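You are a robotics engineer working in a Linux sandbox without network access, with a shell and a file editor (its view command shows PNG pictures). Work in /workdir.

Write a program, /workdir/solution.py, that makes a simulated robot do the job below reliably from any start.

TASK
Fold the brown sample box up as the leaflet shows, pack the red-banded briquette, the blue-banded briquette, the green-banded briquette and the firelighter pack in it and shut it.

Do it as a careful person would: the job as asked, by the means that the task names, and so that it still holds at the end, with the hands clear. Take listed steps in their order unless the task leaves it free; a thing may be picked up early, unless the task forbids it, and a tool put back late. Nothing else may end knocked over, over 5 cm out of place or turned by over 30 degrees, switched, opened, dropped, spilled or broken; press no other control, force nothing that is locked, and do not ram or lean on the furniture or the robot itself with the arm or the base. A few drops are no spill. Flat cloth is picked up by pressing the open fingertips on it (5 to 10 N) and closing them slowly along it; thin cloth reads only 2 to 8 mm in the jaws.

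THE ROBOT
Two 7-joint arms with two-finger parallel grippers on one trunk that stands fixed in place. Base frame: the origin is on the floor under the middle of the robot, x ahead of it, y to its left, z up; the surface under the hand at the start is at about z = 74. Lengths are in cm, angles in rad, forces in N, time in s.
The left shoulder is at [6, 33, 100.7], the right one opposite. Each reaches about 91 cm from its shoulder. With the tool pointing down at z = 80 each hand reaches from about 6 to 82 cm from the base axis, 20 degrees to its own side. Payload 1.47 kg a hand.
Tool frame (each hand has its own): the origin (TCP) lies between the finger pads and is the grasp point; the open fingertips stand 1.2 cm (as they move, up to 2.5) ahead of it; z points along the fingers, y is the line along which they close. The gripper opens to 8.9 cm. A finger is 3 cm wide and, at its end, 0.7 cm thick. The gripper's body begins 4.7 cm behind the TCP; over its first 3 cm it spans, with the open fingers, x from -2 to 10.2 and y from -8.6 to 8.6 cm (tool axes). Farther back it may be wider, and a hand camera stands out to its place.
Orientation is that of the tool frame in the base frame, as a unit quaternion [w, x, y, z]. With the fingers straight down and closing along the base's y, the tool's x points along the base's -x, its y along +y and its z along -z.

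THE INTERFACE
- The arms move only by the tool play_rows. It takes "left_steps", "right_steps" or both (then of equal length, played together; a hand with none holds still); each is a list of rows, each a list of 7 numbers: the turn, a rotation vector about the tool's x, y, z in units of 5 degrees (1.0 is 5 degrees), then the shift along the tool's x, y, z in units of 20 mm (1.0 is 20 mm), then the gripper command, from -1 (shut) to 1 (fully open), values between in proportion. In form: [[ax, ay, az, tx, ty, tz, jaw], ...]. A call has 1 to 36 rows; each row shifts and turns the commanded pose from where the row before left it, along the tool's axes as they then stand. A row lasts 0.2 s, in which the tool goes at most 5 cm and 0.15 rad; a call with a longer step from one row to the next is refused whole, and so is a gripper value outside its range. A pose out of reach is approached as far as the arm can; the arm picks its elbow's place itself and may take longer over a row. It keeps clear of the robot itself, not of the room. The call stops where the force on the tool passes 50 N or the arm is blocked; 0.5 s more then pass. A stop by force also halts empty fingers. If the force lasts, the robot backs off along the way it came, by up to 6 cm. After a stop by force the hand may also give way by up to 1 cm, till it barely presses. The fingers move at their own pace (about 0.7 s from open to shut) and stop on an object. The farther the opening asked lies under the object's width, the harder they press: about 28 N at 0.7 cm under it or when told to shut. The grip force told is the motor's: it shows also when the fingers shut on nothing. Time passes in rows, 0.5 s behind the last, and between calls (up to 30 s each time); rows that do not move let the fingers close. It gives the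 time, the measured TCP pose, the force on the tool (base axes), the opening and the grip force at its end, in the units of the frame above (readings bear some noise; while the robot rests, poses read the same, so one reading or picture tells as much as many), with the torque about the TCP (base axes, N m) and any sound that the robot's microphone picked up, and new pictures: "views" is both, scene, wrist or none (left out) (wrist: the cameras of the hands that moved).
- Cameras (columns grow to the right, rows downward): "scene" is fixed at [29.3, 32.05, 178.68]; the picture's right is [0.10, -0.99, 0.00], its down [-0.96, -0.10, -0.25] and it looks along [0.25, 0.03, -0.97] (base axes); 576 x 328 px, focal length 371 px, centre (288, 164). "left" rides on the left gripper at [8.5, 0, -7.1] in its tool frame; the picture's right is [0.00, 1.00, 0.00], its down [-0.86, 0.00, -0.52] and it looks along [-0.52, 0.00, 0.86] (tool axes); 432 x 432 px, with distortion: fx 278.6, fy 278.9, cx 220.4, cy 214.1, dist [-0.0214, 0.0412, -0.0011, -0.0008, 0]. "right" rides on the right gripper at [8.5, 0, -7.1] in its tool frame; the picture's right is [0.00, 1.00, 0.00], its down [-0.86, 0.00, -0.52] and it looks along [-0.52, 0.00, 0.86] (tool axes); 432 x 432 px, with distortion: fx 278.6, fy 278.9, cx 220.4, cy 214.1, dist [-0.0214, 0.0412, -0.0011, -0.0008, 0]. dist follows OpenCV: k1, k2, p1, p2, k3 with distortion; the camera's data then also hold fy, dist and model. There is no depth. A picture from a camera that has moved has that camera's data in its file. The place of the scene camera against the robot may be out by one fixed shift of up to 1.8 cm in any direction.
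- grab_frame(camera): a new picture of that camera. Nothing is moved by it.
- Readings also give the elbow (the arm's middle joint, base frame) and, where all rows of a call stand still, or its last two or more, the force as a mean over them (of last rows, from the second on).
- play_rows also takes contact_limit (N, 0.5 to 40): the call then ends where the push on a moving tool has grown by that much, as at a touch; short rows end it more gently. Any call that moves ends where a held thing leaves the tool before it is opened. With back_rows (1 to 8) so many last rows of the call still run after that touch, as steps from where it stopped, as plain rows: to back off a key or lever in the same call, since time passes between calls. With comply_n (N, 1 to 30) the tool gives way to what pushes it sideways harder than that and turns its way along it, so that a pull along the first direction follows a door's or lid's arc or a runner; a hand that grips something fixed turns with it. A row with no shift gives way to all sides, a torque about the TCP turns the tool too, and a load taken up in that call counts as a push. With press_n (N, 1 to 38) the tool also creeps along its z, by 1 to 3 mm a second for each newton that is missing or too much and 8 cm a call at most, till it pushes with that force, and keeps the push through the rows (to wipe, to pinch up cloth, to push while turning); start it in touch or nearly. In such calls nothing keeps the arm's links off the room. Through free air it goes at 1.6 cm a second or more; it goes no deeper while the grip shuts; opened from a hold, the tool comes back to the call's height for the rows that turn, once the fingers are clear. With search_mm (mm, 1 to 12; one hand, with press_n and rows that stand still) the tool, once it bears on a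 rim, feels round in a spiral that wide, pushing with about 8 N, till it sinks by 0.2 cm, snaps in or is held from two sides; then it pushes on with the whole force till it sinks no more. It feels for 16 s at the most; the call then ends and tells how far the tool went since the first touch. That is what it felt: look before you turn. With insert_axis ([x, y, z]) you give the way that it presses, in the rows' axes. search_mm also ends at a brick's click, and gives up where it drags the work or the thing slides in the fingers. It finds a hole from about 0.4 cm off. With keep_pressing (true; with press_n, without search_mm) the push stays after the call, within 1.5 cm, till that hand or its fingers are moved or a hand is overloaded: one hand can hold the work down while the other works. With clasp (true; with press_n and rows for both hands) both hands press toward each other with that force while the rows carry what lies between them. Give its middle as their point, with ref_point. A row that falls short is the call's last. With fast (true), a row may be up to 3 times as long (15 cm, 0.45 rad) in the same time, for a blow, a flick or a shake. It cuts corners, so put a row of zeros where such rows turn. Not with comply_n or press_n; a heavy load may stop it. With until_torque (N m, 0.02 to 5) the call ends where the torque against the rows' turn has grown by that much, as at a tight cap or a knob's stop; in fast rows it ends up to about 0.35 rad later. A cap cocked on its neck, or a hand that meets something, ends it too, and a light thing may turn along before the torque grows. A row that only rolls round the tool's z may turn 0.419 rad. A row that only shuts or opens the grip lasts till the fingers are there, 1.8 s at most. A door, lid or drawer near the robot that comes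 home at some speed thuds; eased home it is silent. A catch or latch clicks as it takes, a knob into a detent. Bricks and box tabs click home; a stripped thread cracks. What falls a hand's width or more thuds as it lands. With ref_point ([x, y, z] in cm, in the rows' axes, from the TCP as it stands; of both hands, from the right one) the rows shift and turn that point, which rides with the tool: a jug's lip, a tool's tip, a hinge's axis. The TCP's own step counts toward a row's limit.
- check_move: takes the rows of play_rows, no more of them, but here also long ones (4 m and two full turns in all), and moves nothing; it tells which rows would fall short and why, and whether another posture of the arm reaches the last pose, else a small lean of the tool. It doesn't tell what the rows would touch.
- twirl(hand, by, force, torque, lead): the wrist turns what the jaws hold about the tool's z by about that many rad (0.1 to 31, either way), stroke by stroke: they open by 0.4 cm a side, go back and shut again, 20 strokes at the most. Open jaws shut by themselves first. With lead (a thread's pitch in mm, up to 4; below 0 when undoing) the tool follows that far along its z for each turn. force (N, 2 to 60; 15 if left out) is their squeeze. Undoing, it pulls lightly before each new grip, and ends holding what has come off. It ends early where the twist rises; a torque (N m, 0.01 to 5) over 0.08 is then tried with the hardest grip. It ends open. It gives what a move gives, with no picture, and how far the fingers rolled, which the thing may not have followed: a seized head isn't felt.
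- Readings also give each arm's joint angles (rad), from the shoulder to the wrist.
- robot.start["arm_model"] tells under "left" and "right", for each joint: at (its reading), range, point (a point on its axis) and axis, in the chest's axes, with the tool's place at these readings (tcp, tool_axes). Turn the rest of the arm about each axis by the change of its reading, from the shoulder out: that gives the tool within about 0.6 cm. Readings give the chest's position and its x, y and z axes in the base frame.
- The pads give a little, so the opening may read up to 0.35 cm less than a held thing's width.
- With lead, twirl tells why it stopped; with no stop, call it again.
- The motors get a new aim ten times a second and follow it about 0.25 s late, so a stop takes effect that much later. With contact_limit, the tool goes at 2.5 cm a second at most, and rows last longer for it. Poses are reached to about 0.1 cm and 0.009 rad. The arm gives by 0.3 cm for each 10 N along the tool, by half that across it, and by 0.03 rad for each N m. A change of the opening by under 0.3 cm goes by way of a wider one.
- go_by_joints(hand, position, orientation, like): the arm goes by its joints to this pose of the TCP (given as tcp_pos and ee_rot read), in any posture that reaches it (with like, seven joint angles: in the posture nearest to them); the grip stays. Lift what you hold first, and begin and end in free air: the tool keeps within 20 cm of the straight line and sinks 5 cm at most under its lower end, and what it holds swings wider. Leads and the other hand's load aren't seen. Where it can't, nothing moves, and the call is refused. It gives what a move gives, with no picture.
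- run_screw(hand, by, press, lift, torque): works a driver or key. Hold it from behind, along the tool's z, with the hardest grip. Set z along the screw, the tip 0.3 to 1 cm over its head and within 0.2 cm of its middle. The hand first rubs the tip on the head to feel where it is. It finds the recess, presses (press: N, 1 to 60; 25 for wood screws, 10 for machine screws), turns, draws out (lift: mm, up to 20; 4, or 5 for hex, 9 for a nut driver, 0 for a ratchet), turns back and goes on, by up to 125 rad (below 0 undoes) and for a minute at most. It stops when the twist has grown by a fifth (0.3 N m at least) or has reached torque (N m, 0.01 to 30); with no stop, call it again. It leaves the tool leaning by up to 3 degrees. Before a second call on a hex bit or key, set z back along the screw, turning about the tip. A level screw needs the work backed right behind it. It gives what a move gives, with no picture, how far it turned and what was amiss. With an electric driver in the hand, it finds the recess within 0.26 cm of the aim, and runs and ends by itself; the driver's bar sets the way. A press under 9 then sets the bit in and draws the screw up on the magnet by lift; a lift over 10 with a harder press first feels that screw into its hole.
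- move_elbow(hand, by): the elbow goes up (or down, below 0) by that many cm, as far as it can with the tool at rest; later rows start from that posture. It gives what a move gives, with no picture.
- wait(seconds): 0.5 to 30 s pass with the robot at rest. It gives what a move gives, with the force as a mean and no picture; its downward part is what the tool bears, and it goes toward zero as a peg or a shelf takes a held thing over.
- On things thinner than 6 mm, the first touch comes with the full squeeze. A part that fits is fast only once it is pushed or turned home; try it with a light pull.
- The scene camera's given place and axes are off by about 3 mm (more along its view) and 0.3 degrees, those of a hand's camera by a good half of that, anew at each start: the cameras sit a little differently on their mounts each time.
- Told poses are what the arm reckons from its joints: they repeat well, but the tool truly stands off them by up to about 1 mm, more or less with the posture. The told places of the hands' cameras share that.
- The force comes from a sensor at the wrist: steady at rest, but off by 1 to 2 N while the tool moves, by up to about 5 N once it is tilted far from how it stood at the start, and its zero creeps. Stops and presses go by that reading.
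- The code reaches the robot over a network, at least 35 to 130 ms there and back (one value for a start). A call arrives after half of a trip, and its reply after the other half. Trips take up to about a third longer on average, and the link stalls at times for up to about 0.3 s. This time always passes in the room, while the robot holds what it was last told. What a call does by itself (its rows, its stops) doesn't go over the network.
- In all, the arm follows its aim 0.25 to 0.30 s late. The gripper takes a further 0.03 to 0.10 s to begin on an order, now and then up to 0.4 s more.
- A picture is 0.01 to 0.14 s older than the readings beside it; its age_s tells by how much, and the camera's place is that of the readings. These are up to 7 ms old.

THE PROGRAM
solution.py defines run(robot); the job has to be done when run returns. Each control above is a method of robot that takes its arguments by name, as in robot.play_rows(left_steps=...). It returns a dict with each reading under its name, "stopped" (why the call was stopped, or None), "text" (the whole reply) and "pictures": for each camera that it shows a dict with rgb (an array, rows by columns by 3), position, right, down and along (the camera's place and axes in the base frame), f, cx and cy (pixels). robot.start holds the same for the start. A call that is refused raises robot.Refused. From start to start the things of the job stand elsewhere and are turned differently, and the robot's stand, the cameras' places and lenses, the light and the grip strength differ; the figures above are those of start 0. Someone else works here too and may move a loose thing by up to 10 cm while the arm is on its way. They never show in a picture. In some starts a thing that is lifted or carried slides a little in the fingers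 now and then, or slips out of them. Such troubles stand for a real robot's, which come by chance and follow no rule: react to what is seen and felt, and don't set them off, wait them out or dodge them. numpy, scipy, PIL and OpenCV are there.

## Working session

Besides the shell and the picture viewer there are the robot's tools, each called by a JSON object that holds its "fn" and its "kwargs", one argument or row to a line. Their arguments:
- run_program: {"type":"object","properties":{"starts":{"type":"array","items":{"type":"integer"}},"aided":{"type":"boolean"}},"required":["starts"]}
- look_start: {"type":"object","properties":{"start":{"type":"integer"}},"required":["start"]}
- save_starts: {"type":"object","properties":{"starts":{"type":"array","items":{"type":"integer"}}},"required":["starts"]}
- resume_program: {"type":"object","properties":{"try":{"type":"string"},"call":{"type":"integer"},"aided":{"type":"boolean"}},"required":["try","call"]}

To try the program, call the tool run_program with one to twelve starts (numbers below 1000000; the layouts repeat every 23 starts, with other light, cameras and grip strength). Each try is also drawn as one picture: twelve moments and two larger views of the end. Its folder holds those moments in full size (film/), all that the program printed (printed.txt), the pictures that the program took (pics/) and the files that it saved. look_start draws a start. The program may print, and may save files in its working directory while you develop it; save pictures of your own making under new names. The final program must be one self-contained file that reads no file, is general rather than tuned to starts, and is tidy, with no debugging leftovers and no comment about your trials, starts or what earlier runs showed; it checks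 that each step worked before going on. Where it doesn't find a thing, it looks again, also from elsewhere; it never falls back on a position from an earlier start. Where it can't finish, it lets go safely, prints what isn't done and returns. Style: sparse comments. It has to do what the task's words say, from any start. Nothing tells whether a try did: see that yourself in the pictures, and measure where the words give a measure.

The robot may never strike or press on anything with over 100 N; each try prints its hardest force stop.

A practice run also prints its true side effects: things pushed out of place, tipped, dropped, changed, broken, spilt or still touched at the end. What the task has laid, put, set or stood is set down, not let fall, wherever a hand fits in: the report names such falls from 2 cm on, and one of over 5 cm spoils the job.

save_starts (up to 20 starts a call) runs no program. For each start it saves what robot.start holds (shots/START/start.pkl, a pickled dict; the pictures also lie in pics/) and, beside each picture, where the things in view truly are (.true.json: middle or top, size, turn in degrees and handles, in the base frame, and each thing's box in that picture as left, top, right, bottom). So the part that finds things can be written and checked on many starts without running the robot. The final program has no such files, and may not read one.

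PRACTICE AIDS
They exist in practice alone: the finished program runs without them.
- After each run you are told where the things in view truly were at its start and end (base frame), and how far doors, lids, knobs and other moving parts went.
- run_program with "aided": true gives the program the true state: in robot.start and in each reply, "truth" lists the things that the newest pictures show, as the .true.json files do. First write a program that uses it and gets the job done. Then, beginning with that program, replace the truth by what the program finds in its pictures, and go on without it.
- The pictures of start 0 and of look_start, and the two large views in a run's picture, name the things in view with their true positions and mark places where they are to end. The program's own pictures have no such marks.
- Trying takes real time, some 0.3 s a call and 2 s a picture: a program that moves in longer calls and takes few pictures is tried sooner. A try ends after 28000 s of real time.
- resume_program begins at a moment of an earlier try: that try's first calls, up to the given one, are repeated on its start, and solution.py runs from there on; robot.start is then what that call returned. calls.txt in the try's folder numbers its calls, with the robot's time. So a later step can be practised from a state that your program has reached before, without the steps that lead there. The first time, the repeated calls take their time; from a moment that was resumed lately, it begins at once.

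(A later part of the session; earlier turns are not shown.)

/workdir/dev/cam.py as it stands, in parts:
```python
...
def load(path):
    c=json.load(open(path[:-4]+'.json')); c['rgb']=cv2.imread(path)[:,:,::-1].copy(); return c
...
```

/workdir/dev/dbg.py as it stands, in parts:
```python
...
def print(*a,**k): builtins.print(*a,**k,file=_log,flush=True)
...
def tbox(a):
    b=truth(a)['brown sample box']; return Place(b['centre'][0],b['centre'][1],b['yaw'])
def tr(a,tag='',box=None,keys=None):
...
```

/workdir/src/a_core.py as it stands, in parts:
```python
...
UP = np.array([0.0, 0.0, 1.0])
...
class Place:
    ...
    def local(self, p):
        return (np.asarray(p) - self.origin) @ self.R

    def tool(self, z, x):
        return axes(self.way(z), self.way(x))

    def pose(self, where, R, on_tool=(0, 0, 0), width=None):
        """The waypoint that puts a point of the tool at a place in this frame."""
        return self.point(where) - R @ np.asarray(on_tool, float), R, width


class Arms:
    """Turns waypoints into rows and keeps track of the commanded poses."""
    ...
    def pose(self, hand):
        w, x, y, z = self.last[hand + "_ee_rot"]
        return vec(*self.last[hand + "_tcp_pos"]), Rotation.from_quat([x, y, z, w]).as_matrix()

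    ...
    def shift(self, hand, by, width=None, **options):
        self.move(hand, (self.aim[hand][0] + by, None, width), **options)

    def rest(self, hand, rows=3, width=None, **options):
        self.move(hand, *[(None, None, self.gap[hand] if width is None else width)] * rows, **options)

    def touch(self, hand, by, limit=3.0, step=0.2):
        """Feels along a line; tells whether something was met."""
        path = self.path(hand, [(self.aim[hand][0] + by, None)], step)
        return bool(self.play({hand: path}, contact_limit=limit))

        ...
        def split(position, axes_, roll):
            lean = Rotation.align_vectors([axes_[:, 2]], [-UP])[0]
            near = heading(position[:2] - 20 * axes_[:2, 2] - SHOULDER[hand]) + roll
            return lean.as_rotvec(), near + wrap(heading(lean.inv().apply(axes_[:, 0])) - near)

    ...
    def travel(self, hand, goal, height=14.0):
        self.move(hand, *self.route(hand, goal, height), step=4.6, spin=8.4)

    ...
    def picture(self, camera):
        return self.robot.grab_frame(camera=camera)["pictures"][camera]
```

```bash
cd /workdir; ls; cat src/a_core.py
```

```text
__pycache__
dev
pics
runs
shots
solution.py
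src
start0
tab.py
tab2.py
tmp
import re

import cv2
import numpy as np
from scipy import ndimage, optimize
from scipy.spatial.transform import Rotation

HANDS = ("left", "right")
SHOULDER = {"left": np.array([6.0, 33.0]), "right": np.array([6.0, -33.0])}
TABLE = 74.0
OPEN = 8.9
CARD = 0.3
UP = np.array([0.0, 0.0, 1.0])


class Trouble(Exception):
    """A step that did not work out."""


def vec(*values):
    return np.array(values, float)


def unit(v):
    v = np.asarray(v, float)
    return v / np.linalg.norm(v)


def sin(deg):
    return np.sin(np.radians(deg))


def cos(deg):
    return np.cos(np.radians(deg))


def wrap(deg, period=360.0):
    return (deg + period / 2) % period - period / 2


def heading(v):
    return float(np.degrees(np.arctan2(v[1], v[0])))


def turn(axis, deg):
    return Rotation.from_rotvec(unit(axis) * np.radians(deg)).as_matrix()


def axes(z, x):
    """Tool axes with the fingers along z and the camera side toward x."""
    z = unit(z)
    x = unit(np.asarray(x, float) - z * np.dot(x, z))
    return np.column_stack([x, np.cross(z, x), z])


def downward(yaw):
    return axes(-UP, (cos(yaw), sin(yaw), 0))


def tip_reach(width):
    """How far the fingertips stand ahead of the TCP at this opening."""
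    return np.sqrt(5.5 ** 2 - (width / 2 - 0.85) ** 2) - 2.98


class Place:
    """A level frame on the table: u across, v along, z up from the table top."""

    def __init__(self, x, y, yaw):
        self.origin, self.yaw, self.R = vec(x, y, TABLE), float(yaw), turn(UP, yaw)

    def point(self, *p):
        return self.origin + self.R @ np.ravel(p)

    def way(self, *d):
        return self.R @ np.ravel(d)

    def local(self, p):
        return (np.asarray(p) - self.origin) @ self.R

    def tool(self, z, x):
        return axes(self.way(z), self.way(x))

    def pose(self, where, R, on_tool=(0, 0, 0), width=None):
        """The waypoint that puts a point of the tool at a place in this frame."""
        return self.point(where) - R @ np.asarray(on_tool, float), R, width


class Arms:
    """Turns waypoints into rows and keeps track of the commanded poses."""

    def __init__(self, robot):
        self.robot, self.last, self.heard = robot, robot.start, ""
        self.aim = {h: self.pose(h) for h in HANDS}
        self.gap = {h: float(np.clip(self.width(h), 0, OPEN)) for h in HANDS}

    def pose(self, hand):
        w, x, y, z = self.last[hand + "_ee_rot"]
        return vec(*self.last[hand + "_tcp_pos"]), Rotation.from_quat([x, y, z, w]).as_matrix()

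    def force(self, hand):
        return vec(*self.last[hand + "_ft_force"])

    def width(self, hand):
        return float(self.last[hand + "_grip_width"])

    def path(self, hand, way, step=4.0, spin=8.0):
        """One (position, axes, opening) for each row along the waypoints."""
        (p, R), gap, path = self.aim[hand], self.gap[hand], []
        for point in way:
            P = p if point[0] is None else np.asarray(point[0], float)
            Q = R if point[1] is None else point[1]
            goal = gap if len(point) < 3 or point[2] is None else point[2]
            twist = Rotation.from_matrix(R.T @ Q).as_rotvec()
            n = int(np.ceil(max(np.linalg.norm(P - p) / step, np.degrees(np.linalg.norm(twist)) / spin,
                                abs(goal - gap) / 2.5, 1) - 1e-6))
            for t in np.arange(1, n + 1) / n:
                path.append((p + (P - p) * t, R @ Rotation.from_rotvec(twist * t).as_matrix(), gap + (goal - gap) * t))
            p, R, gap = P, Q, goal
        return path

    def rows(self, hand, path):
        (p, R), rows = self.aim[hand], []
        for P, Q, gap in path:
            twist = np.degrees(Rotation.from_matrix(R.T @ Q).as_rotvec())
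            rows.append([float(a) for a in (*twist / 5, *(P - p) @ R / 2, np.clip(gap / OPEN * 2 - 1, -1, 1))])
            p, R = P, Q
        return rows

    def play(self, paths, carrying=False, **options):
        """Plays paths for one or both hands; returns why they were stopped, or None."""
        while any(paths.values()):
            n = min(36, max(map(len, paths.values())))
            part = {h: (p + [p[-1]] * n)[:n] for h, p in paths.items() if p}
            self.note(self.robot.play_rows(**{h + "_steps": self.rows(h, p) for h, p in part.items()}, **options))
            stopped = self.last["stopped"]
            row = re.search(r"row (\d+)", stopped or "")
            done = min(n, int(row[1])) if row else n
            for hand, path in part.items():
                p, R, self.gap[hand] = path[done - 1]
                miss, load = np.linalg.norm(p - self.pose(hand)[0]), np.linalg.norm(self.force(hand))
                adrift = self.last["stopped"] or "press_n" in options or (miss > 0.25 and load < 2)
                self.aim[hand] = self.pose(hand) if adrift else (p, R)
                if not stopped and "press_n" not in options and miss > 1.8 + 0.09 * load:
                    self.aim[hand] = self.pose(hand)
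                    stopped = f"the {hand} hand fell {miss:.1f} cm short"
            if not stopped:
                paths = {h: p[n:] for h, p in paths.items()}
            elif "held thing left" in stopped and not carrying:
                paths = {h: self.path(h, (part[h] + paths[h][n:])[done - 1:], 4.9, 8.5) for h in part}
            else:
                return stopped
        return None

    def note(self, reply):
        self.last = reply
        self.heard += reply["text"]

    def move(self, hand, *way, step=4.0, spin=8.0, **options):
        stopped = self.play({hand: self.path(hand, way, step, spin)}, **options)
        if stopped:
            raise Trouble(stopped)

    def shift(self, hand, by, width=None, **options):
        self.move(hand, (self.aim[hand][0] + by, None, width), **options)

    def rest(self, hand, rows=3, width=None, **options):
        self.move(hand, *[(None, None, self.gap[hand] if width is None else width)] * rows, **options)

    def touch(self, hand, by, limit=3.0, step=0.2):
        """Feels along a line; tells whether something was met."""
        path = self.path(hand, [(self.aim[hand][0] + by, None)], step)
        return bool(self.play({hand: path}, contact_limit=limit))

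    def route(self, hand, goal, height):
        """Up, across and down to a pose, rolling the way that the wrist allows."""
        (p, R), (P, Q) = self.aim[hand], goal[:2]

        def split(position, axes_, roll):
            lean = Rotation.align_vectors([axes_[:, 2]], [-UP])[0]
            near = heading(position[:2] - 20 * axes_[:2, 2] - SHOULDER[hand]) + roll
            return lean.as_rotvec(), near + wrap(heading(lean.inv().apply(axes_[:, 0])) - near)

        wrist = np.degrees(self.last[hand + "_joint angles"][6]) * (1 if hand == "left" else -1)
        (lean0, yaw0), (lean1, yaw1) = split(p, R, wrist), split(P, Q, 0)
        z = TABLE + height
        start, end = vec(p[0], p[1], max(p[2], z)), vec(P[0], P[1], max(P[2], z))
        n = int(np.ceil(max(np.linalg.norm(end - start) / 4.5, np.hypot(
            yaw1 - yaw0, np.degrees(np.linalg.norm(lean1 - lean0))) / 7.8, 1)))
        way = [(start, R)] if p[2] < z - 0.1 else []
        for t in np.arange(1, n + 1) / n:
            lean = Rotation.from_rotvec(lean0 + (lean1 - lean0) * t).as_matrix()
            way.append((start + (end - start) * t, lean @ downward(yaw0 + (yaw1 - yaw0) * t)))
        way[-1] = (end, Q, goal[2] if len(goal) > 2 else None)
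        return way + ([(P, Q)] if P[2] < z - 0.1 else [])

    def travel(self, hand, goal, height=14.0):
        self.move(hand, *self.route(hand, goal, height), step=4.6, spin=8.4)

    def travel_both(self, left, right, height=14.0):
        goals = {"left": left, "right": right}
        stopped = self.play({h: self.path(h, self.route(h, goals[h], height), 4.6, 8.4) for h in HANDS})
        if stopped:
            raise Trouble(stopped)

    def picture(self, camera):
        return self.robot.grab_frame(camera=camera)["pictures"][camera]
```

```bash
cd /workdir; cat src/d_fold.py; cat dev/dbg.py; cat dev/b.sh; cat dev/log.sh; cat dev/f1.py; cat dev/e10.py; cat dev/e12.py; cat dev/cam.py; cat dev/mont.py
```

```text
class Flap:
    """A panel that swings about a crease from `flat` toward `up`, pushed from behind by shut fingers."""

    def __init__(self, box, crease, flat, length, camera, up=UP):
        self.box, self.crease, self.length = box, vec(*crease), length
        self.flat, self.up, self.camera = vec(*flat), vec(*up), vec(*camera)

    def ways(self, angle):
        """Along the panel, and out of its back."""
        return self.flat * cos(angle) + self.up * sin(angle), self.flat * sin(angle) - self.up * cos(angle)

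    def finger(self, angle, tilt, depth, slide=0.0, clear=0.0, width=0.0):
        """The waypoint for this angle, with the tip `depth` past the edge and `slide` toward the camera."""
        along, back = self.ways(angle)
        z = -self.up * cos(tilt) - self.flat * sin(tilt)
        ahead = self.up * sin(tilt) - self.flat * cos(tilt)
        if angle + tilt < 90:
            tip = self.length * along + CARD / 2 * back + depth * z - 1.2 * ahead
        else:
            corners = [0.6 * ahead, -0.6 * ahead, 1.2 * ahead - 1.05 * z, -1.2 * ahead - 1.05 * z]
            tip = (self.length - depth) * along + (CARD / 2 - min(c @ back for c in corners)) * back
        where = self.crease + tip + slide * self.camera + clear * self.flat - width / 2 * ahead
        return self.box.pose(where, self.box.tool(z, self.camera), (0, 0, tip_reach(width)), width)


def ramp(x, *pairs):
    return float(np.interp(x, *zip(*pairs)))

import builtins
_log=open('log.txt','w')
np.set_printoptions(precision=2, suppress=True, linewidth=200)
def print(*a,**k): builtins.print(*a,**k,file=_log,flush=True)
SH={'right side':'RS','left side':'LS','right front ear':'RFE','left front ear':'LFE','right back ear':'RBE','left back ear':'LBE','front wall':'FW','wall top':'WT','inner wall':'IW','back wall':'BW','lid':'LID','lid flap':'FLAP','left lid wing':'LW','right lid wing':'RW'}
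def truth(a): return {t['name']:t for t in a.last.get('truth',[])}
def tbox(a):
    b=truth(a)['brown sample box']; return Place(b['centre'][0],b['centre'][1],b['yaw'])
def tr(a,tag='',box=None,keys=None):
    T=truth(a); o=[]; b=T.get('brown sample box')
    if b: o.append(f"box({b['centre'][0]},{b['centre'][1]},{b['yaw']:.0f}"+(f" tilt{b['tilt']}" if b['tilt'] else '')+')')
    for k,v in SH.items():
        t=T.get('brown sample box '+k)
        if t and (abs(t['now'])>=1.5 if keys is None else v in keys.split()): o.append(f"{v}={t['now']:.0f}")
    for h in HANDS:
        f=a.force(h)
        if np.linalg.norm(f)>.8: o.append(h[0]+'F'+str(np.round(f@box.R if box else f,1)))
    snd=[l for l in a.last['text'].split('\n') if 'sound' in l or 'heard' in l or 'click' in l]
    print(f"{a.last['clock']:.0f}s",tag,' '.join(o),*snd)
#!/bin/bash
cd /workdir; cat src/a_core.py src/d_fold.py dev/dbg.py "$@" > solution.py; python3 -m py_compile solution.py; date
#!/bin/bash
cd /workdir; d=$(ls -d runs/* | sort -t/ -k2 -n | tail -1); echo $d; date; cut -c1-220 $d/log.txt; tail -3 $d/printed.txt 2>/dev/null | cut -c1-300

def press(a,hand,box,u,v,force,cam):
    R=box.tool((0,0,-1),cam)
    a.travel(hand,box.pose((u,v,1.2),R,(0,0,1.2),OPEN),8)
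    if not a.touch(hand,-1.6*UP): raise Trouble('no card')
    a.rest(hand,6,press_n=force,keep_pressing=True)

def drag(a,hand,goal,cam,at=(0,4),force=8):
    for k in range(5):
        box=tbox(a); d=goal.origin-box.origin; dy=wrap(goal.yaw-box.yaw)
        if np.linalg.norm(d)<.35 and abs(dy)<1.5: break
        if k==0: press(a,hand,box,*at,force,cam); box=tbox(a)
        p,R=a.pose(hand); loc=box.local(p); m=goal.point(loc)-p
        m=m@R; m=R@(m*vec(1.6,1.2,0))
        a.move(hand,(p+m,turn(UP,1.2*dy)@R),step=1.2,spin=3,press_n=force,keep_pressing=True)
        tr(a,'drag'); print('  moved',a.pose(hand)[0]-p,'at',tbox(a).local(a.pose(hand)[0]))
    a.shift(hand,2*UP)
    return tbox(a)

def enter(a,hand,goal,back=4.5):
    p,R,w=goal
    a.travel(hand,(p-back*R[:,2],R,w),9)
    if a.touch(hand,back*R[:,2],5,.5): raise Trouble('blocked')

def side(a,box,s,top=175):
    hand='right' if s>0 else 'left'
    f=Flap(box,(s*10.15,-7.0,.15),(s,0,0),4.92,(0,1,0))
    def at(t,clear=0): return f.finger(t,ramp(t,(70,30),(140,15)),ramp(t,(60,2.3),(100,1.2)),ramp(t,(60,0),(110,7)),clear)
    enter(a,hand,at(0,.7)); tr(a,'ready',box)
    for ts in (range(0,31,5),range(37,136,7),(140,145,150,155),(160,165,170),(175,180)):
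        a.move(hand,*[at(t,-.2*(t<60)) for t in ts],step=.9); tr(a,f'side {ts[-1]}',box)
    a.move(hand,at(150),at(130),at(110),(at(100)[0]+box.way(s*2.5,0,3),None),step=1.5); tr(a,'free',box)

def ear(a,box,s,e,sg=80,top=150):
    hand='right' if s>0 else 'left'
    ax=vec(s*cos(sg),0,sin(sg)); n=vec(-s*sin(sg),0,cos(sg)); o=vec(0,e,0)
    R=box.tool(-ax,(0,1,0)); h=vec(s*10.15,e*7.07,.15)
    def at(t,r=3.8,up=0):
        d=o*cos(t)+n*sin(t); m=o*sin(t)-n*cos(t)
        sup=1.5*abs(sin(t))+1.1*abs(cos(t))+.15
        return box.pose(h+r*d+sup*m+(up+np.interp(t,(0,60),(2.6,1.2)))*ax,R,(0,0,2.45),0)
    a.travel(hand,at(-35,up=4),9); 
    a.move(hand,at(-35),step=2)
    for ts in (range(-20,91,10),list(range(100,top,10))+[top]*3):
        a.move(hand,*[at(t) for t in ts],step=1); tr(a,f'ear {ts[-1]}',box)
    a.move(hand,at(top-25),at(top-50),at(top-65),at(top-75,up=5.5),step=1.5); tr(a,'free',box)

def pinch(a,box,s,v=3.5,force=12):
    hand='right' if s>0 else 'left'
    R=box.tool((0,0,-1),(0,1,0))
    def at(u,z,w): return box.pose((s*u,v,z),R,(0,0,tip_reach(w)),w)
    a.travel(hand,at(11.4,6.5,5.5),9)
    a.move(hand,at(11.4,.9,5.5),at(10.15,.8,1.2),at(10.15,.8,1.2),step=1.5)
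    if not a.touch(hand,-1.0*UP): raise Trouble('no base')
    a.rest(hand,4,width=0,press_n=force,keep_pressing=True)
    a.rest(hand,3,press_n=force,keep_pressing=True)

def carry(a,hand,box,goal,**o):
    p,R=a.aim[hand]; loc=box.local(p); rel=box.R.T@R; way=[]
    n=int(abs(goal.yaw-box.yaw)/6)+1
    for t in np.arange(1,n+1)/n:
        m=Place(*(box.origin+(goal.origin-box.origin)*t)[:2],box.yaw+(goal.yaw-box.yaw)*t)
        way.append((m.point(loc),m.R@rel))
    a.move(hand,*way,step=1.5,**o)

def front(a,box,hand='right'):
    f=Flap(box,(0,-7.4,.15),(0,-1,0),10.2,(-1,0,0))
    def at(t,clear=0): return f.finger(t,ramp(t,(60,30),(90,10)),2.3,ramp(t,(60,2),(85,-5)),clear)
    enter(a,hand,at(0,.8)); tr(a,'ready',box)
    a.move(hand,*[at(t,-.25*(t<60)) for t in range(0,96,5)],step=1); tr(a,'up',box)
    def roll(t):
        k=min(t*.8,88)
        f=Flap(box,(0,-7.4+.67*sin(k),5.07+.67*cos(k)),UP,4.6,(-1,0,0),(0,1,0))
        return f.finger(t,ramp(t,(0,80),(60,90),(120,90),(160,97)),ramp(t,(140,1.2),(170,.7)),-5)
    for fs in (range(15,90,8),(90,95,100,105,110,115,120),(110,100,90)):
        a.move(hand,*[roll(f) for f in fs],step=.4); tr(a,f'roll {fs[-1]}',box)
    def jaws(t,tilt,w=None,r=3.3):
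        q=vec(-6.73+r*sin(t)-.15*cos(t),5.07+r*cos(t)+.15*sin(t))
        w=(q[0]+7.6)/cos(tilt) if w is None else w
        return box.pose((5,*q),box.tool((0,sin(tilt),-cos(tilt)),(-1,0,0)),(0,w/2,tip_reach(w)),w)
    box=tbox(a)
    a.move(hand,*[jaws(90,0,w) for w in np.arange(.5,5.6,.5)]); tr(a,'open',box)
    a.move(hand,jaws(90,15,5.5),jaws(90,25,5.5),jaws(95,25),*[jaws(f,ramp(f,(110,25),(155,0)),r=ramp(f,(100,3.5),(150,4.3))) for f in range(100,157,7)],step=.4,spin=4); tr(a,f'jaws {a.width(hand)}',box)
    def clamp(v,tilt=0,z=.8,w=0): return box.pose((5,v,z),box.tool((0,sin(tilt),-cos(tilt)),(-1,0,0)),(0,0,2.5),w)
    def st(t): tr(a,f'{t} w={a.width(hand)} {box.local(a.pose(hand)[0]+2.5*a.pose(hand)[1][:,2])}',box)
    a.move(hand,clamp(-6.6,-8,.3,2.2),clamp(-6.6,-8,.3,2.2),step=.3,spin=3); st('low')
    for k in range(3):
        a.move(hand,*[clamp(-7.5,-8,.5)]*3,step=.3,spin=3); st('clamp')
        for t in (-3,2,7,12):
            a.move(hand,clamp(-7.4,t,.9),clamp(-7.4,t,.9),step=.3,spin=3); st(f'rock {t}')
            if a.width(hand)<1.1: break
        if a.width(hand)<1.1: break
    a.picture('right')
    if a.width(hand)>1.1:
        a.move(hand,clamp(-6.8,0,.6),step=.3,spin=3)
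        a.note(a.robot.twirl(hand=hand,by=.1,force=60)); st('twirl'); print(a.last['text'][-400:]); a.aim[hand]=a.pose(hand)
    p=a.aim[hand]; a.move(hand,(None,None,3),(None,None,3)); a.shift(hand,-7*p[1][:,2]); tr(a,'free',box); a.picture('right')

def run(robot):
    a=Arms(robot); box=tbox(a); tr(a)
    a.travel('right',(vec(42,-12,92),downward(0),0))
    box=drag(a,'left',Place(43.3,14.3,-90),(-1,0,0),(-3,7))
    press(a,'left',box,-4,1.5,15,(-1,0,0)); box=tbox(a); tr(a,'hold',box)
    side(a,box,1)
    a.shift('left',3*UP)
    a.travel('left',(vec(42,36,90),downward(0),0))
    press(a,'right',box,5,1.5,15,(1,0,0)); box=tbox(a); tr(a,'pressed',box)
    side(a,box,-1)
    for e in (-1,1): ear(a,box,-1,e)
    pinch(a,box,-1); box=tbox(a); tr(a,'pinched',box); print(box.local(a.pose('left')[0]),a.width('left'))
    a.shift('right',9*UP)
    for e in (1,-1): ear(a,box,1,e)
    a.picture('scene')
    carry(a,'left',box,Place(48,14.3,-90),press_n=3); a.rest('left',5,press_n=12,keep_pressing=True); box=tbox(a); tr(a,'moved',box)
    front(a,box)
    a.picture('scene')

def run(robot):
    a=Arms(robot); box=tbox(a); tr(a)
    front(a,box)
    a.picture('right')
import numpy as np, cv2, json
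def load(path):
    c=json.load(open(path[:-4]+'.json')); c['rgb']=cv2.imread(path)[:,:,::-1].copy(); return c
def proj(c,P):
    P=np.asarray(P,float); d=P-np.array(c['position']); z=d@np.array(c['along']); x=d@np.array(c['right'])/z; y=d@np.array(c['down'])/z
    if 'dist' in c:
        k1,k2,p1,p2,k3=c['dist']; r=x*x+y*y; g=1+k1*r+k2*r*r+k3*r**3
        x,y=x*g+2*p1*x*y+p2*(r+2*x*x), y*g+p1*(r+2*y*y)+2*p2*x*y
    return np.stack([c['f']*x+c['cx'],c.get('fy',c['f'])*y+c['cy']],-1)
def rect(c,o,a,b,ra,rb,s,grid=1,gain=1):
    A,Bb=np.meshgrid(np.arange(ra[0],ra[1],1/s),np.arange(rb[0],rb[1],1/s))
    uv=proj(c,np.array(o)+A[...,None]*np.array(a)+Bb[...,None]*np.array(b)).astype(np.float32)
    im=cv2.remap(c['rgb'],uv[...,0]-.5,uv[...,1]-.5,cv2.INTER_CUBIC)
    im=np.clip(im*float(gain),0,255).astype(np.uint8)
    if grid:
        ov=im.copy()
        for t in range(int(np.ceil(ra[0])),int(ra[1])+1,grid):
            X=int((t-ra[0])*s); cv2.line(ov,(X,0),(X,im.shape[0]),(255,255,0) if t%5==0 else (0,255,255),1)
        for t in range(int(np.ceil(rb[0])),int(rb[1])+1,grid):
            Y=int((t-rb[0])*s); cv2.line(ov,(0,Y),(im.shape[1],Y),(255,255,0) if t%5==0 else (0,255,255),1)
        im=cv2.addWeighted(im,.75,ov,.25,0)
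        for t in range(int(np.ceil(ra[0]/5))*5,int(ra[1])+1,5): cv2.putText(im,str(t),(int((t-ra[0])*s),12),0,.5,(255,0,0),1)
        for t in range(int(np.ceil(rb[0]/5))*5,int(rb[1])+1,5): cv2.putText(im,str(t),(0,int((t-rb[0])*s)),0,.5,(255,0,0),1)
    return im
import sys
from PIL import Image
# mont.py out cols scale [rot] files...
out,cols,sc=sys.argv[1],int(sys.argv[2]),float(sys.argv[3]); f=sys.argv[4:]; rot=0
if f[0]=='rot': rot=180; f=f[1:]
ims=[Image.open(a).convert('RGB') for a in f]
ims=[(i.rotate(rot) if 'scene' not in a else i).resize((int(i.width*sc),int(i.height*sc)),Image.LANCZOS) for i,a in zip(ims,f)]
w=max(i.width for i in ims);h=max(i.height for i in ims)
W=Image.new('RGB',(w*cols,h*((len(ims)+cols-1)//cols)))
for k,i in enumerate(ims): W.paste(i,((k%cols)*w,(k//cols)*h))
W.save(out)
```

```bash
cd /workdir; ls runs/027_start0 runs/027_start0/pics; tail -5 runs/027_start0/calls.txt | cut -c1-300; cat runs/027_start0/log.txt; ls start0 start0/pics; ls tmp | tail -30
```

```text
runs/027_start0:
calls.txt
film
film.png
log.txt
pics
printed.txt
solution.py

runs/027_start0/pics:
098_right.json
098_right.png
101_right.json
101_right.png
102_right.json
102_right.png
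73 165.7 s grab_frame
74 167.8 s play_rows
75 168.9 s play_rows
76 169.0 s grab_frame
77 169.1 s grab_frame
133s  box(48.1,14.3,-90) RS=78 LS=90 RFE=74 LFE=79 LBE=78 lF[-4.1  0.5 11.7]
139s ready box(48.1,14.3,-90) LS=90 RFE=74 LFE=79 RBE=75 LBE=78 lF[-1.  -4.1 13.9]
144s up box(48.5,14.2,-89) RS=75 LS=90 RFE=90 LFE=90 LBE=78 FW=90 WT=5 IW=4 lF[ 0.7  0.9 13.3] rF[ 1.  -1.8 -0.1]
150s roll 87 box(48.6,14.1,-89) RS=84 LS=90 RFE=98 LFE=99 RBE=75 LBE=78 FW=91 WT=65 IW=13 lF[ 1.1  1.3 12.2] rF[-0.4 -1.8  3.9]
152s roll 120 box(48.6,14.1,-89) RS=90 LS=90 RFE=94 LFE=91 RBE=75 LBE=78 FW=91 WT=96 IW=11 lF[ 1.   1.1 12. ] rF[ 0.7 -0.5  5.1]
153s roll 90 box(48.6,14.2,-89) RS=89 LS=90 RFE=90 LFE=90 RBE=75 LBE=78 FW=89 WT=80 IW=6 lF[ 1.   1.2 12.1] rF[-0.4  0.   1.6]
156s open box(48.6,14.2,-89) RS=88 LS=90 RFE=89 LFE=89 RBE=75 LBE=78 FW=84 WT=88 IW=7 lF[ 0.6  1.  12.2] rF[0.8 0.8 2.2]
161s jaws 2.77 box(48.6,14.2,-89) RS=90 LS=90 RFE=90 LFE=90 RBE=75 LBE=78 FW=90 WT=97 IW=55 lF[ 0.4  0.9 11.7] rF[ 0.1 -1.2  3.4]
163s low w=2.88 [ 4.85 -6.46  1.15] box(48.6,14.2,-89) RS=90 LS=90 RFE=90 LFE=90 RBE=75 LBE=78 FW=90 WT=96 IW=61 lF[ 0.2  1.5 12.6] rF[ 5.2 -6.2 14. ]
164s clamp w=2.2 [ 4.76 -6.92  1.19] box(48.5,14.2,-89) RS=90 LS=90 RFE=92 LFE=92 RBE=75 LBE=78 FW=91 WT=76 IW=90 lF[-0.1  0.9 10.5] rF[0.6 1.9 9.9]
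166s rock -3 w=1.01 [ 4.78 -7.25  1.16] box(48.5,14.2,-89) RS=90 LS=90 RFE=90 LFE=90 RBE=75 LBE=78 FW=90 WT=70 IW=110 lF[ 0.   1.2 10.8] rF[-1.5 -0.5  3.2]
169s free box(48.5,14.2,-89) RS=90 LS=90 RFE=90 LFE=90 RBE=75 LBE=78 FW=90 WT=78 IW=101 lF[-0.3  0.4 12.6]
start0:
pics

start0/pics:
000_left.json
000_left.png
000_right.json
000_right.png
000_scene.json
000_scene.png
a.png
b.png
c.png
```

View /workdir/start0/pics/000_scene.png

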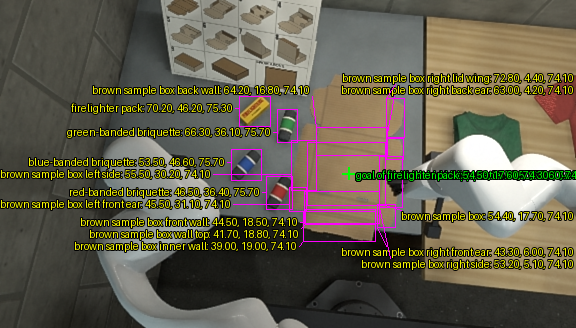

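```bash
cd /workdir; ls runs/027_start0/film; python3 dev/mont.py tmp/m.png 2 1.3 runs/027_start0/pics/101_right.png runs/027_start0/pics/102_right.png; python3 -c "
import json
d=json.load(open('shots/0/pics/000_scene.true.json'))
for t in (d if isinstance(d,list) else d['things']): print(json.dumps(t)[:420])
" | head -30
```

```text
00_131s.png
01_131s.png
02_139s.png
03_139s.png
04_139s.png
05_149s.png
06_149s.png
07_161s.png
08_161s.png
09_161s.png
10_169s.png
11_169s.png
{"name": "brown sample box", "centre": [54.4, 17.7, 74.1], "size": [20.3, 14.8, 0.3], "yaw": -95.0, "tilt": 0, "foot_top_z": [74.0, 74.3], "box": [307, 142, 385, 205]}
{"name": "red-banded briquette", "centre": [46.5, 36.4, 75.7], "size": [9.5, 3.5, 3.5], "yaw": -24.0, "tilt": 0, "foot_top_z": [74.0, 77.5], "box": [266, 176, 292, 209]}
{"name": "brown sample box inside", "top": [54.5, 17.6, 74.3], "size": [17.6, 11.1], "yaw": -95.0}
{"name": "blue-banded briquette", "centre": [53.5, 46.6, 75.7], "size": [9.5, 3.5, 3.5], "yaw": -35.0, "tilt": 0, "foot_top_z": [74.0, 77.5], "box": [231, 149, 261, 180]}
{"name": "green-banded briquette", "centre": [66.3, 36.1, 75.7], "size": [9.5, 3.5, 3.5], "yaw": -9.0, "tilt": 0, "foot_top_z": [74.0, 77.5], "box": [277, 109, 297, 142]}
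{"name": "firelighter pack", "centre": [70.2, 46.2, 75.3], "size": [9.0, 3.6, 2.6], "yaw": -40.0, "tilt": 0, "foot_top_z": [74.0, 76.6], "box": [239, 96, 270, 126]}
{"name": "brown sample box right front ear", "centre": [43.3, 6.0, 74.1], "handles": [[41.1, 6.6, 74.1]], "moves": "turns", "axis": [0.09, 1.0, 0.0], "pivot": [46.2, 5.7, 74.1], "now": -0.0, "shut_open": [90.0, 0.0], "box": [377, 204, 395, 227]}
{"name": "brown sample box right side", "centre": [53.2, 5.1, 74.1], "moves": "turns", "axis": [-1.0, 0.09, 0.0], "pivot": [53.5, 7.5, 74.1], "now": 0.0, "shut_open": [90.0, 0.0], "box": [379, 156, 402, 207]}
{"name": "brown sample box front wall", "centre": [44.5, 18.5, 74.1], "moves": "turns", "axis": [0.09, 1.0, 0.0], "pivot": [47.0, 18.3, 74.1], "now": -0.0, "shut_open": [90.0, 0.0], "box": [304, 191, 379, 223]}
{"name": "brown sample box wall top", "centre": [41.7, 18.8, 74.1], "moves": "turns", "axis": [0.09, 1.0, 0.0], "pivot": [42.1, 18.8, 74.1], "now": -0.0, "shut_open": [90.0, 0.0], "box": [305, 209, 375, 224]}
{"name": "brown sample box inner wall", "centre": [39.0, 19.0, 74.1], "handles": [[37.4, 19.2, 74.1]], "moves": "turns", "axis": [0.09, 1.0, 0.0], "pivot": [41.4, 18.8, 74.1], "now": -0.0, "shut_open": [90.0, 0.0], "box": [303, 211, 375, 241]}
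{"name": "brown sample box right back ear", "centre": [63.0, 4.2, 74.1], "handles": [[65.1, 4.5, 74.1]], "moves": "turns", "axis": [-0.09, -1.0, 0.0], "pivot": [60.3, 4.4, 74.1], "now": 0.0, "shut_open": [90.0, 0.0], "box": [386, 138, 403, 159]}
{"name": "brown sample box back wall", "centre": [64.2, 16.8, 74.1], "moves": "turns", "axis": [-0.09, -1.0, 0.0], "pivot": [61.7, 17.0, 74.1], "now": -0.0, "shut_open": [90.0, 0.0], "box": [316, 127, 387, 155]}
{"name": "brown sample box left front ear", "centre": [45.5, 31.1, 74.1], "handles": [[43.2, 30.3, 74.1]], "moves": "turns", "axis": [0.09, 1.0, 0.0], "pivot": [48.5, 30.9, 74.1], "now": -0.0, "shut_open": [90.0, 0.0], "box": [289, 187, 306, 211]}
{"name": "brown sample box right lid wing", "centre": [72.8, 4.4, 74.1], "handles": [[73.8, 2.9, 74.1]], "moves": "turns", "axis": [-1.0, 0.09, 0.0], "pivot": [72.7, 6.3, 74.1], "now": 0.0, "shut_open": [90.0, 0.0], "box": [386, 98, 404, 137]}
{"name": "brown sample box left side", "centre": [55.5, 30.2, 74.1], "moves": "turns", "axis": [1.0, -0.09, 0.0], "pivot": [55.3, 27.8, 74.1], "now": 0.0, "shut_open": [90.0, 0.0], "box": [291, 140, 316, 190]}
```

View /workdir/tmp/m.png

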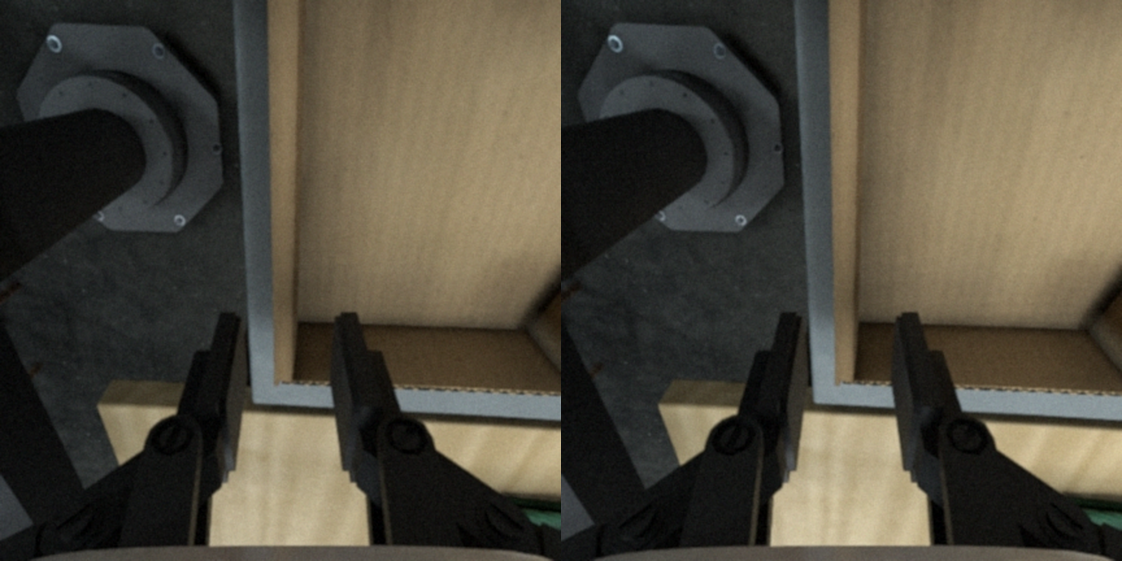

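```bash
cd /workdir; cat > dev/e13.py <<'E'

def run(robot):
    a=Arms(robot); box=tbox(a); tr(a)
    R=box.tool((0,0,-1),(-1,0,0))
    for u in (5.3,-2):
        a.travel('right',box.pose((u,-7.05,6.2),R,(0,0,2.45),0),9)
        print(a.touch('right',-1.5*UP), box.local(a.pose('right')[0]))
        for f in (5,10,18,28):
            a.rest('right',5,press_n=f,keep_pressing=True); tr(a,f'press {f} {box.local(a.pose("right")[0])}',box)
        a.shift('right',2*UP); tr(a,'free',box)
    print(a.last['text'])
    print([l for l in a.heard.split('\n') if 'lick' in l])
    a.picture('right')
E
dev/b.sh dev/f1.py dev/e13.py
```

```text
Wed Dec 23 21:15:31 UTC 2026
```

{"fn": "resume_program", "kwargs": {
  "try": "027_start0",
  "call": 77,
  "aided": true
}}

```text
start 0: the program crashed; ended at 191 s after 14 calls; force stops 0; side effects: sample box is still touched; sample box left side is still touched; picture: runs/028_start0/film.png
truly, at the start (base frame, cm): brown sample box middle [54.4, 17.7, 74.1], turned -95.0 degrees; red-banded briquette middle [46.5, 36.4, 75.7], turned -24.0 degrees; brown sample box inside top [54.5, 17.6, 74.3], turned -95.0 degrees; blue-banded briquette middle [53.5, 46.6, 75.7], turned -35.0 degrees; green-banded briquette middle [66.3, 36.1, 75.7], turned -9.0 degrees; firelighter pack middle [70.2, 46.2, 75.3], turned -40.0 degrees; brown sample box right front ear middle [43.3, 6.0, 74.1], turned to -0.0 degrees (shut 90.0, open 0.0); brown sample box right side middle [53.2, 5.1, 74.1], turned to 0.0 degrees (shut 90.0, open 0.0); brown sample box front wall middle [44.5, 18.5, 74.1], turned to -0.0 degrees (shut 90.0, open 0.0); brown sample box wall top middle [41.7, 18.8, 74.1], turned to -0.0 degrees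 (shut 90.0, open 0.0); brown sample box inner wall middle [39.0, 19.0, 74.1], turned to -0.0 degrees (shut 90.0, open 0.0); brown sample box right back ear middle [63.0, 4.2, 74.1], turned to 0.0 degrees (shut 90.0, open 0.0); brown sample box back wall middle [64.2, 16.8, 74.1], turned to -0.0 degrees (shut 90.0, open 0.0); brown sample box left front ear middle [45.5, 31.1, 74.1], turned to -0.0 degrees (shut 90.0, open 0.0); brown sample box right lid wing middle [72.8, 4.4, 74.1], turned to 0.0 degrees (shut 90.0, open 0.0); brown sample box left side middle [55.5, 30.2, 74.1], turned to 0.0 degrees (shut 90.0, open 0.0)
truly, at the end (base frame, cm): brown sample box middle [48.5, 14.3, 74.1], turned -90.0 degrees; red-banded briquette middle [46.5, 36.4, 75.7], turned -24.0 degrees; brown sample box inside top [48.7, 14.3, 74.3], turned -90.0 degrees; blue-banded briquette middle [53.5, 46.6, 75.7], turned -35.0 degrees; green-banded briquette middle [66.3, 36.1, 75.7], turned -9.0 degrees; firelighter pack middle [70.2, 46.2, 75.3], turned -40.0 degrees; brown sample box left side middle [48.4, 24.4, 76.6], turned to 90.0 degrees (shut 90.0, open 0.0); brown sample box wall top middle [41.4, 14.2, 79.0], turned to 93.5 degrees (shut 90.0, open 0.0); brown sample box left back ear middle [56.1, 21.8, 76.6], turned to 78.0 degrees (shut 90.0, open 0.0); brown sample box front wall middle [41.1, 14.2, 76.6], turned to 89.4 degrees (shut 90.0, open 0.0); brown sample box inner wall middle [41.8, 14.2, 76.6], turned to 85.6 degrees (shut 90.0, open 0.0); brown sample box left front ear middle [41.4, 21.4, 76.6], turned to 89.6 degrees (shut 90.0, open 0.0); brown sample box back wall middle [58.4, 14.3, 74.1], turned to 0.1 degrees (shut 90.0, open 0.0); brown sample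 box right side middle [48.6, 4.1, 76.6], turned to 90.0 degrees (shut 90.0, open 0.0); brown sample box left lid wing middle [67.9, 26.0, 74.2], turned to 0.2 degrees (shut 90.0, open 0.0); brown sample box right back ear middle [56.3, 6.8, 76.6], turned to 75.2 degrees (shut 90.0, open 0.0)
truly, parts that move: brown sample box right front ear turns from 90 (shut) to 0 (open) degrees: -0 at the start, -0 to 98.5 on the way, 89.6 at the end; brown sample box right side turns from 90 (shut) to 0 (open) degrees: 0 at the start, 0 to 90.4 on the way, 90 at the end; brown sample box front wall turns from 90 (shut) to 0 (open) degrees: -0 at the start, -0 to 90.9 on the way, 89.4 at the end; brown sample box wall top turns from 90 (shut) to 0 (open) degrees: -0 at the start, -0 to 97.3 on the way, 93.5 at the end; brown sample box inner wall turns from 90 (shut) to 0 (open) degrees: -0 at the start, -0 to 109.9 on the way, 85.6 at the end; brown sample box right back ear turns from 90 (shut) to 0 (open) degrees: 0 at the start, 0 to 75.4 on the way, 75.2 at the end; brown sample box back wall turns from 90 (shut) to 0 (open) degrees: -0 at the start, -0 to 0.1 on the way, 0.1 at the end; brown sample box left front ear turns from 90 (shut) to 0 (open) degrees: -0 at the start, -0 to 99.4 on the way, 89.6 at the end
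Traceback (most recent call last):
  File "solution.py", line 362, in run
    a.shift('right',2*UP); tr(a,'free',box)
    ~~~~~~~^^^^^^^^^^^^^^
  File "solution.py", line 164, in shift
    self.move(hand, (self.aim[hand][0] + by, None, width), **options)
    ~~~~~~~~~^^^^^^^^^^^^^^^^^^^^^^^^^^^^^^^^^^^^^^^^^^^^^^^^^^^^^^^^
  File "solution.py", line 161, in move
    raise Trouble(stopped)
<run_path>.Trouble: the right hand fell 1.9 cm short
```

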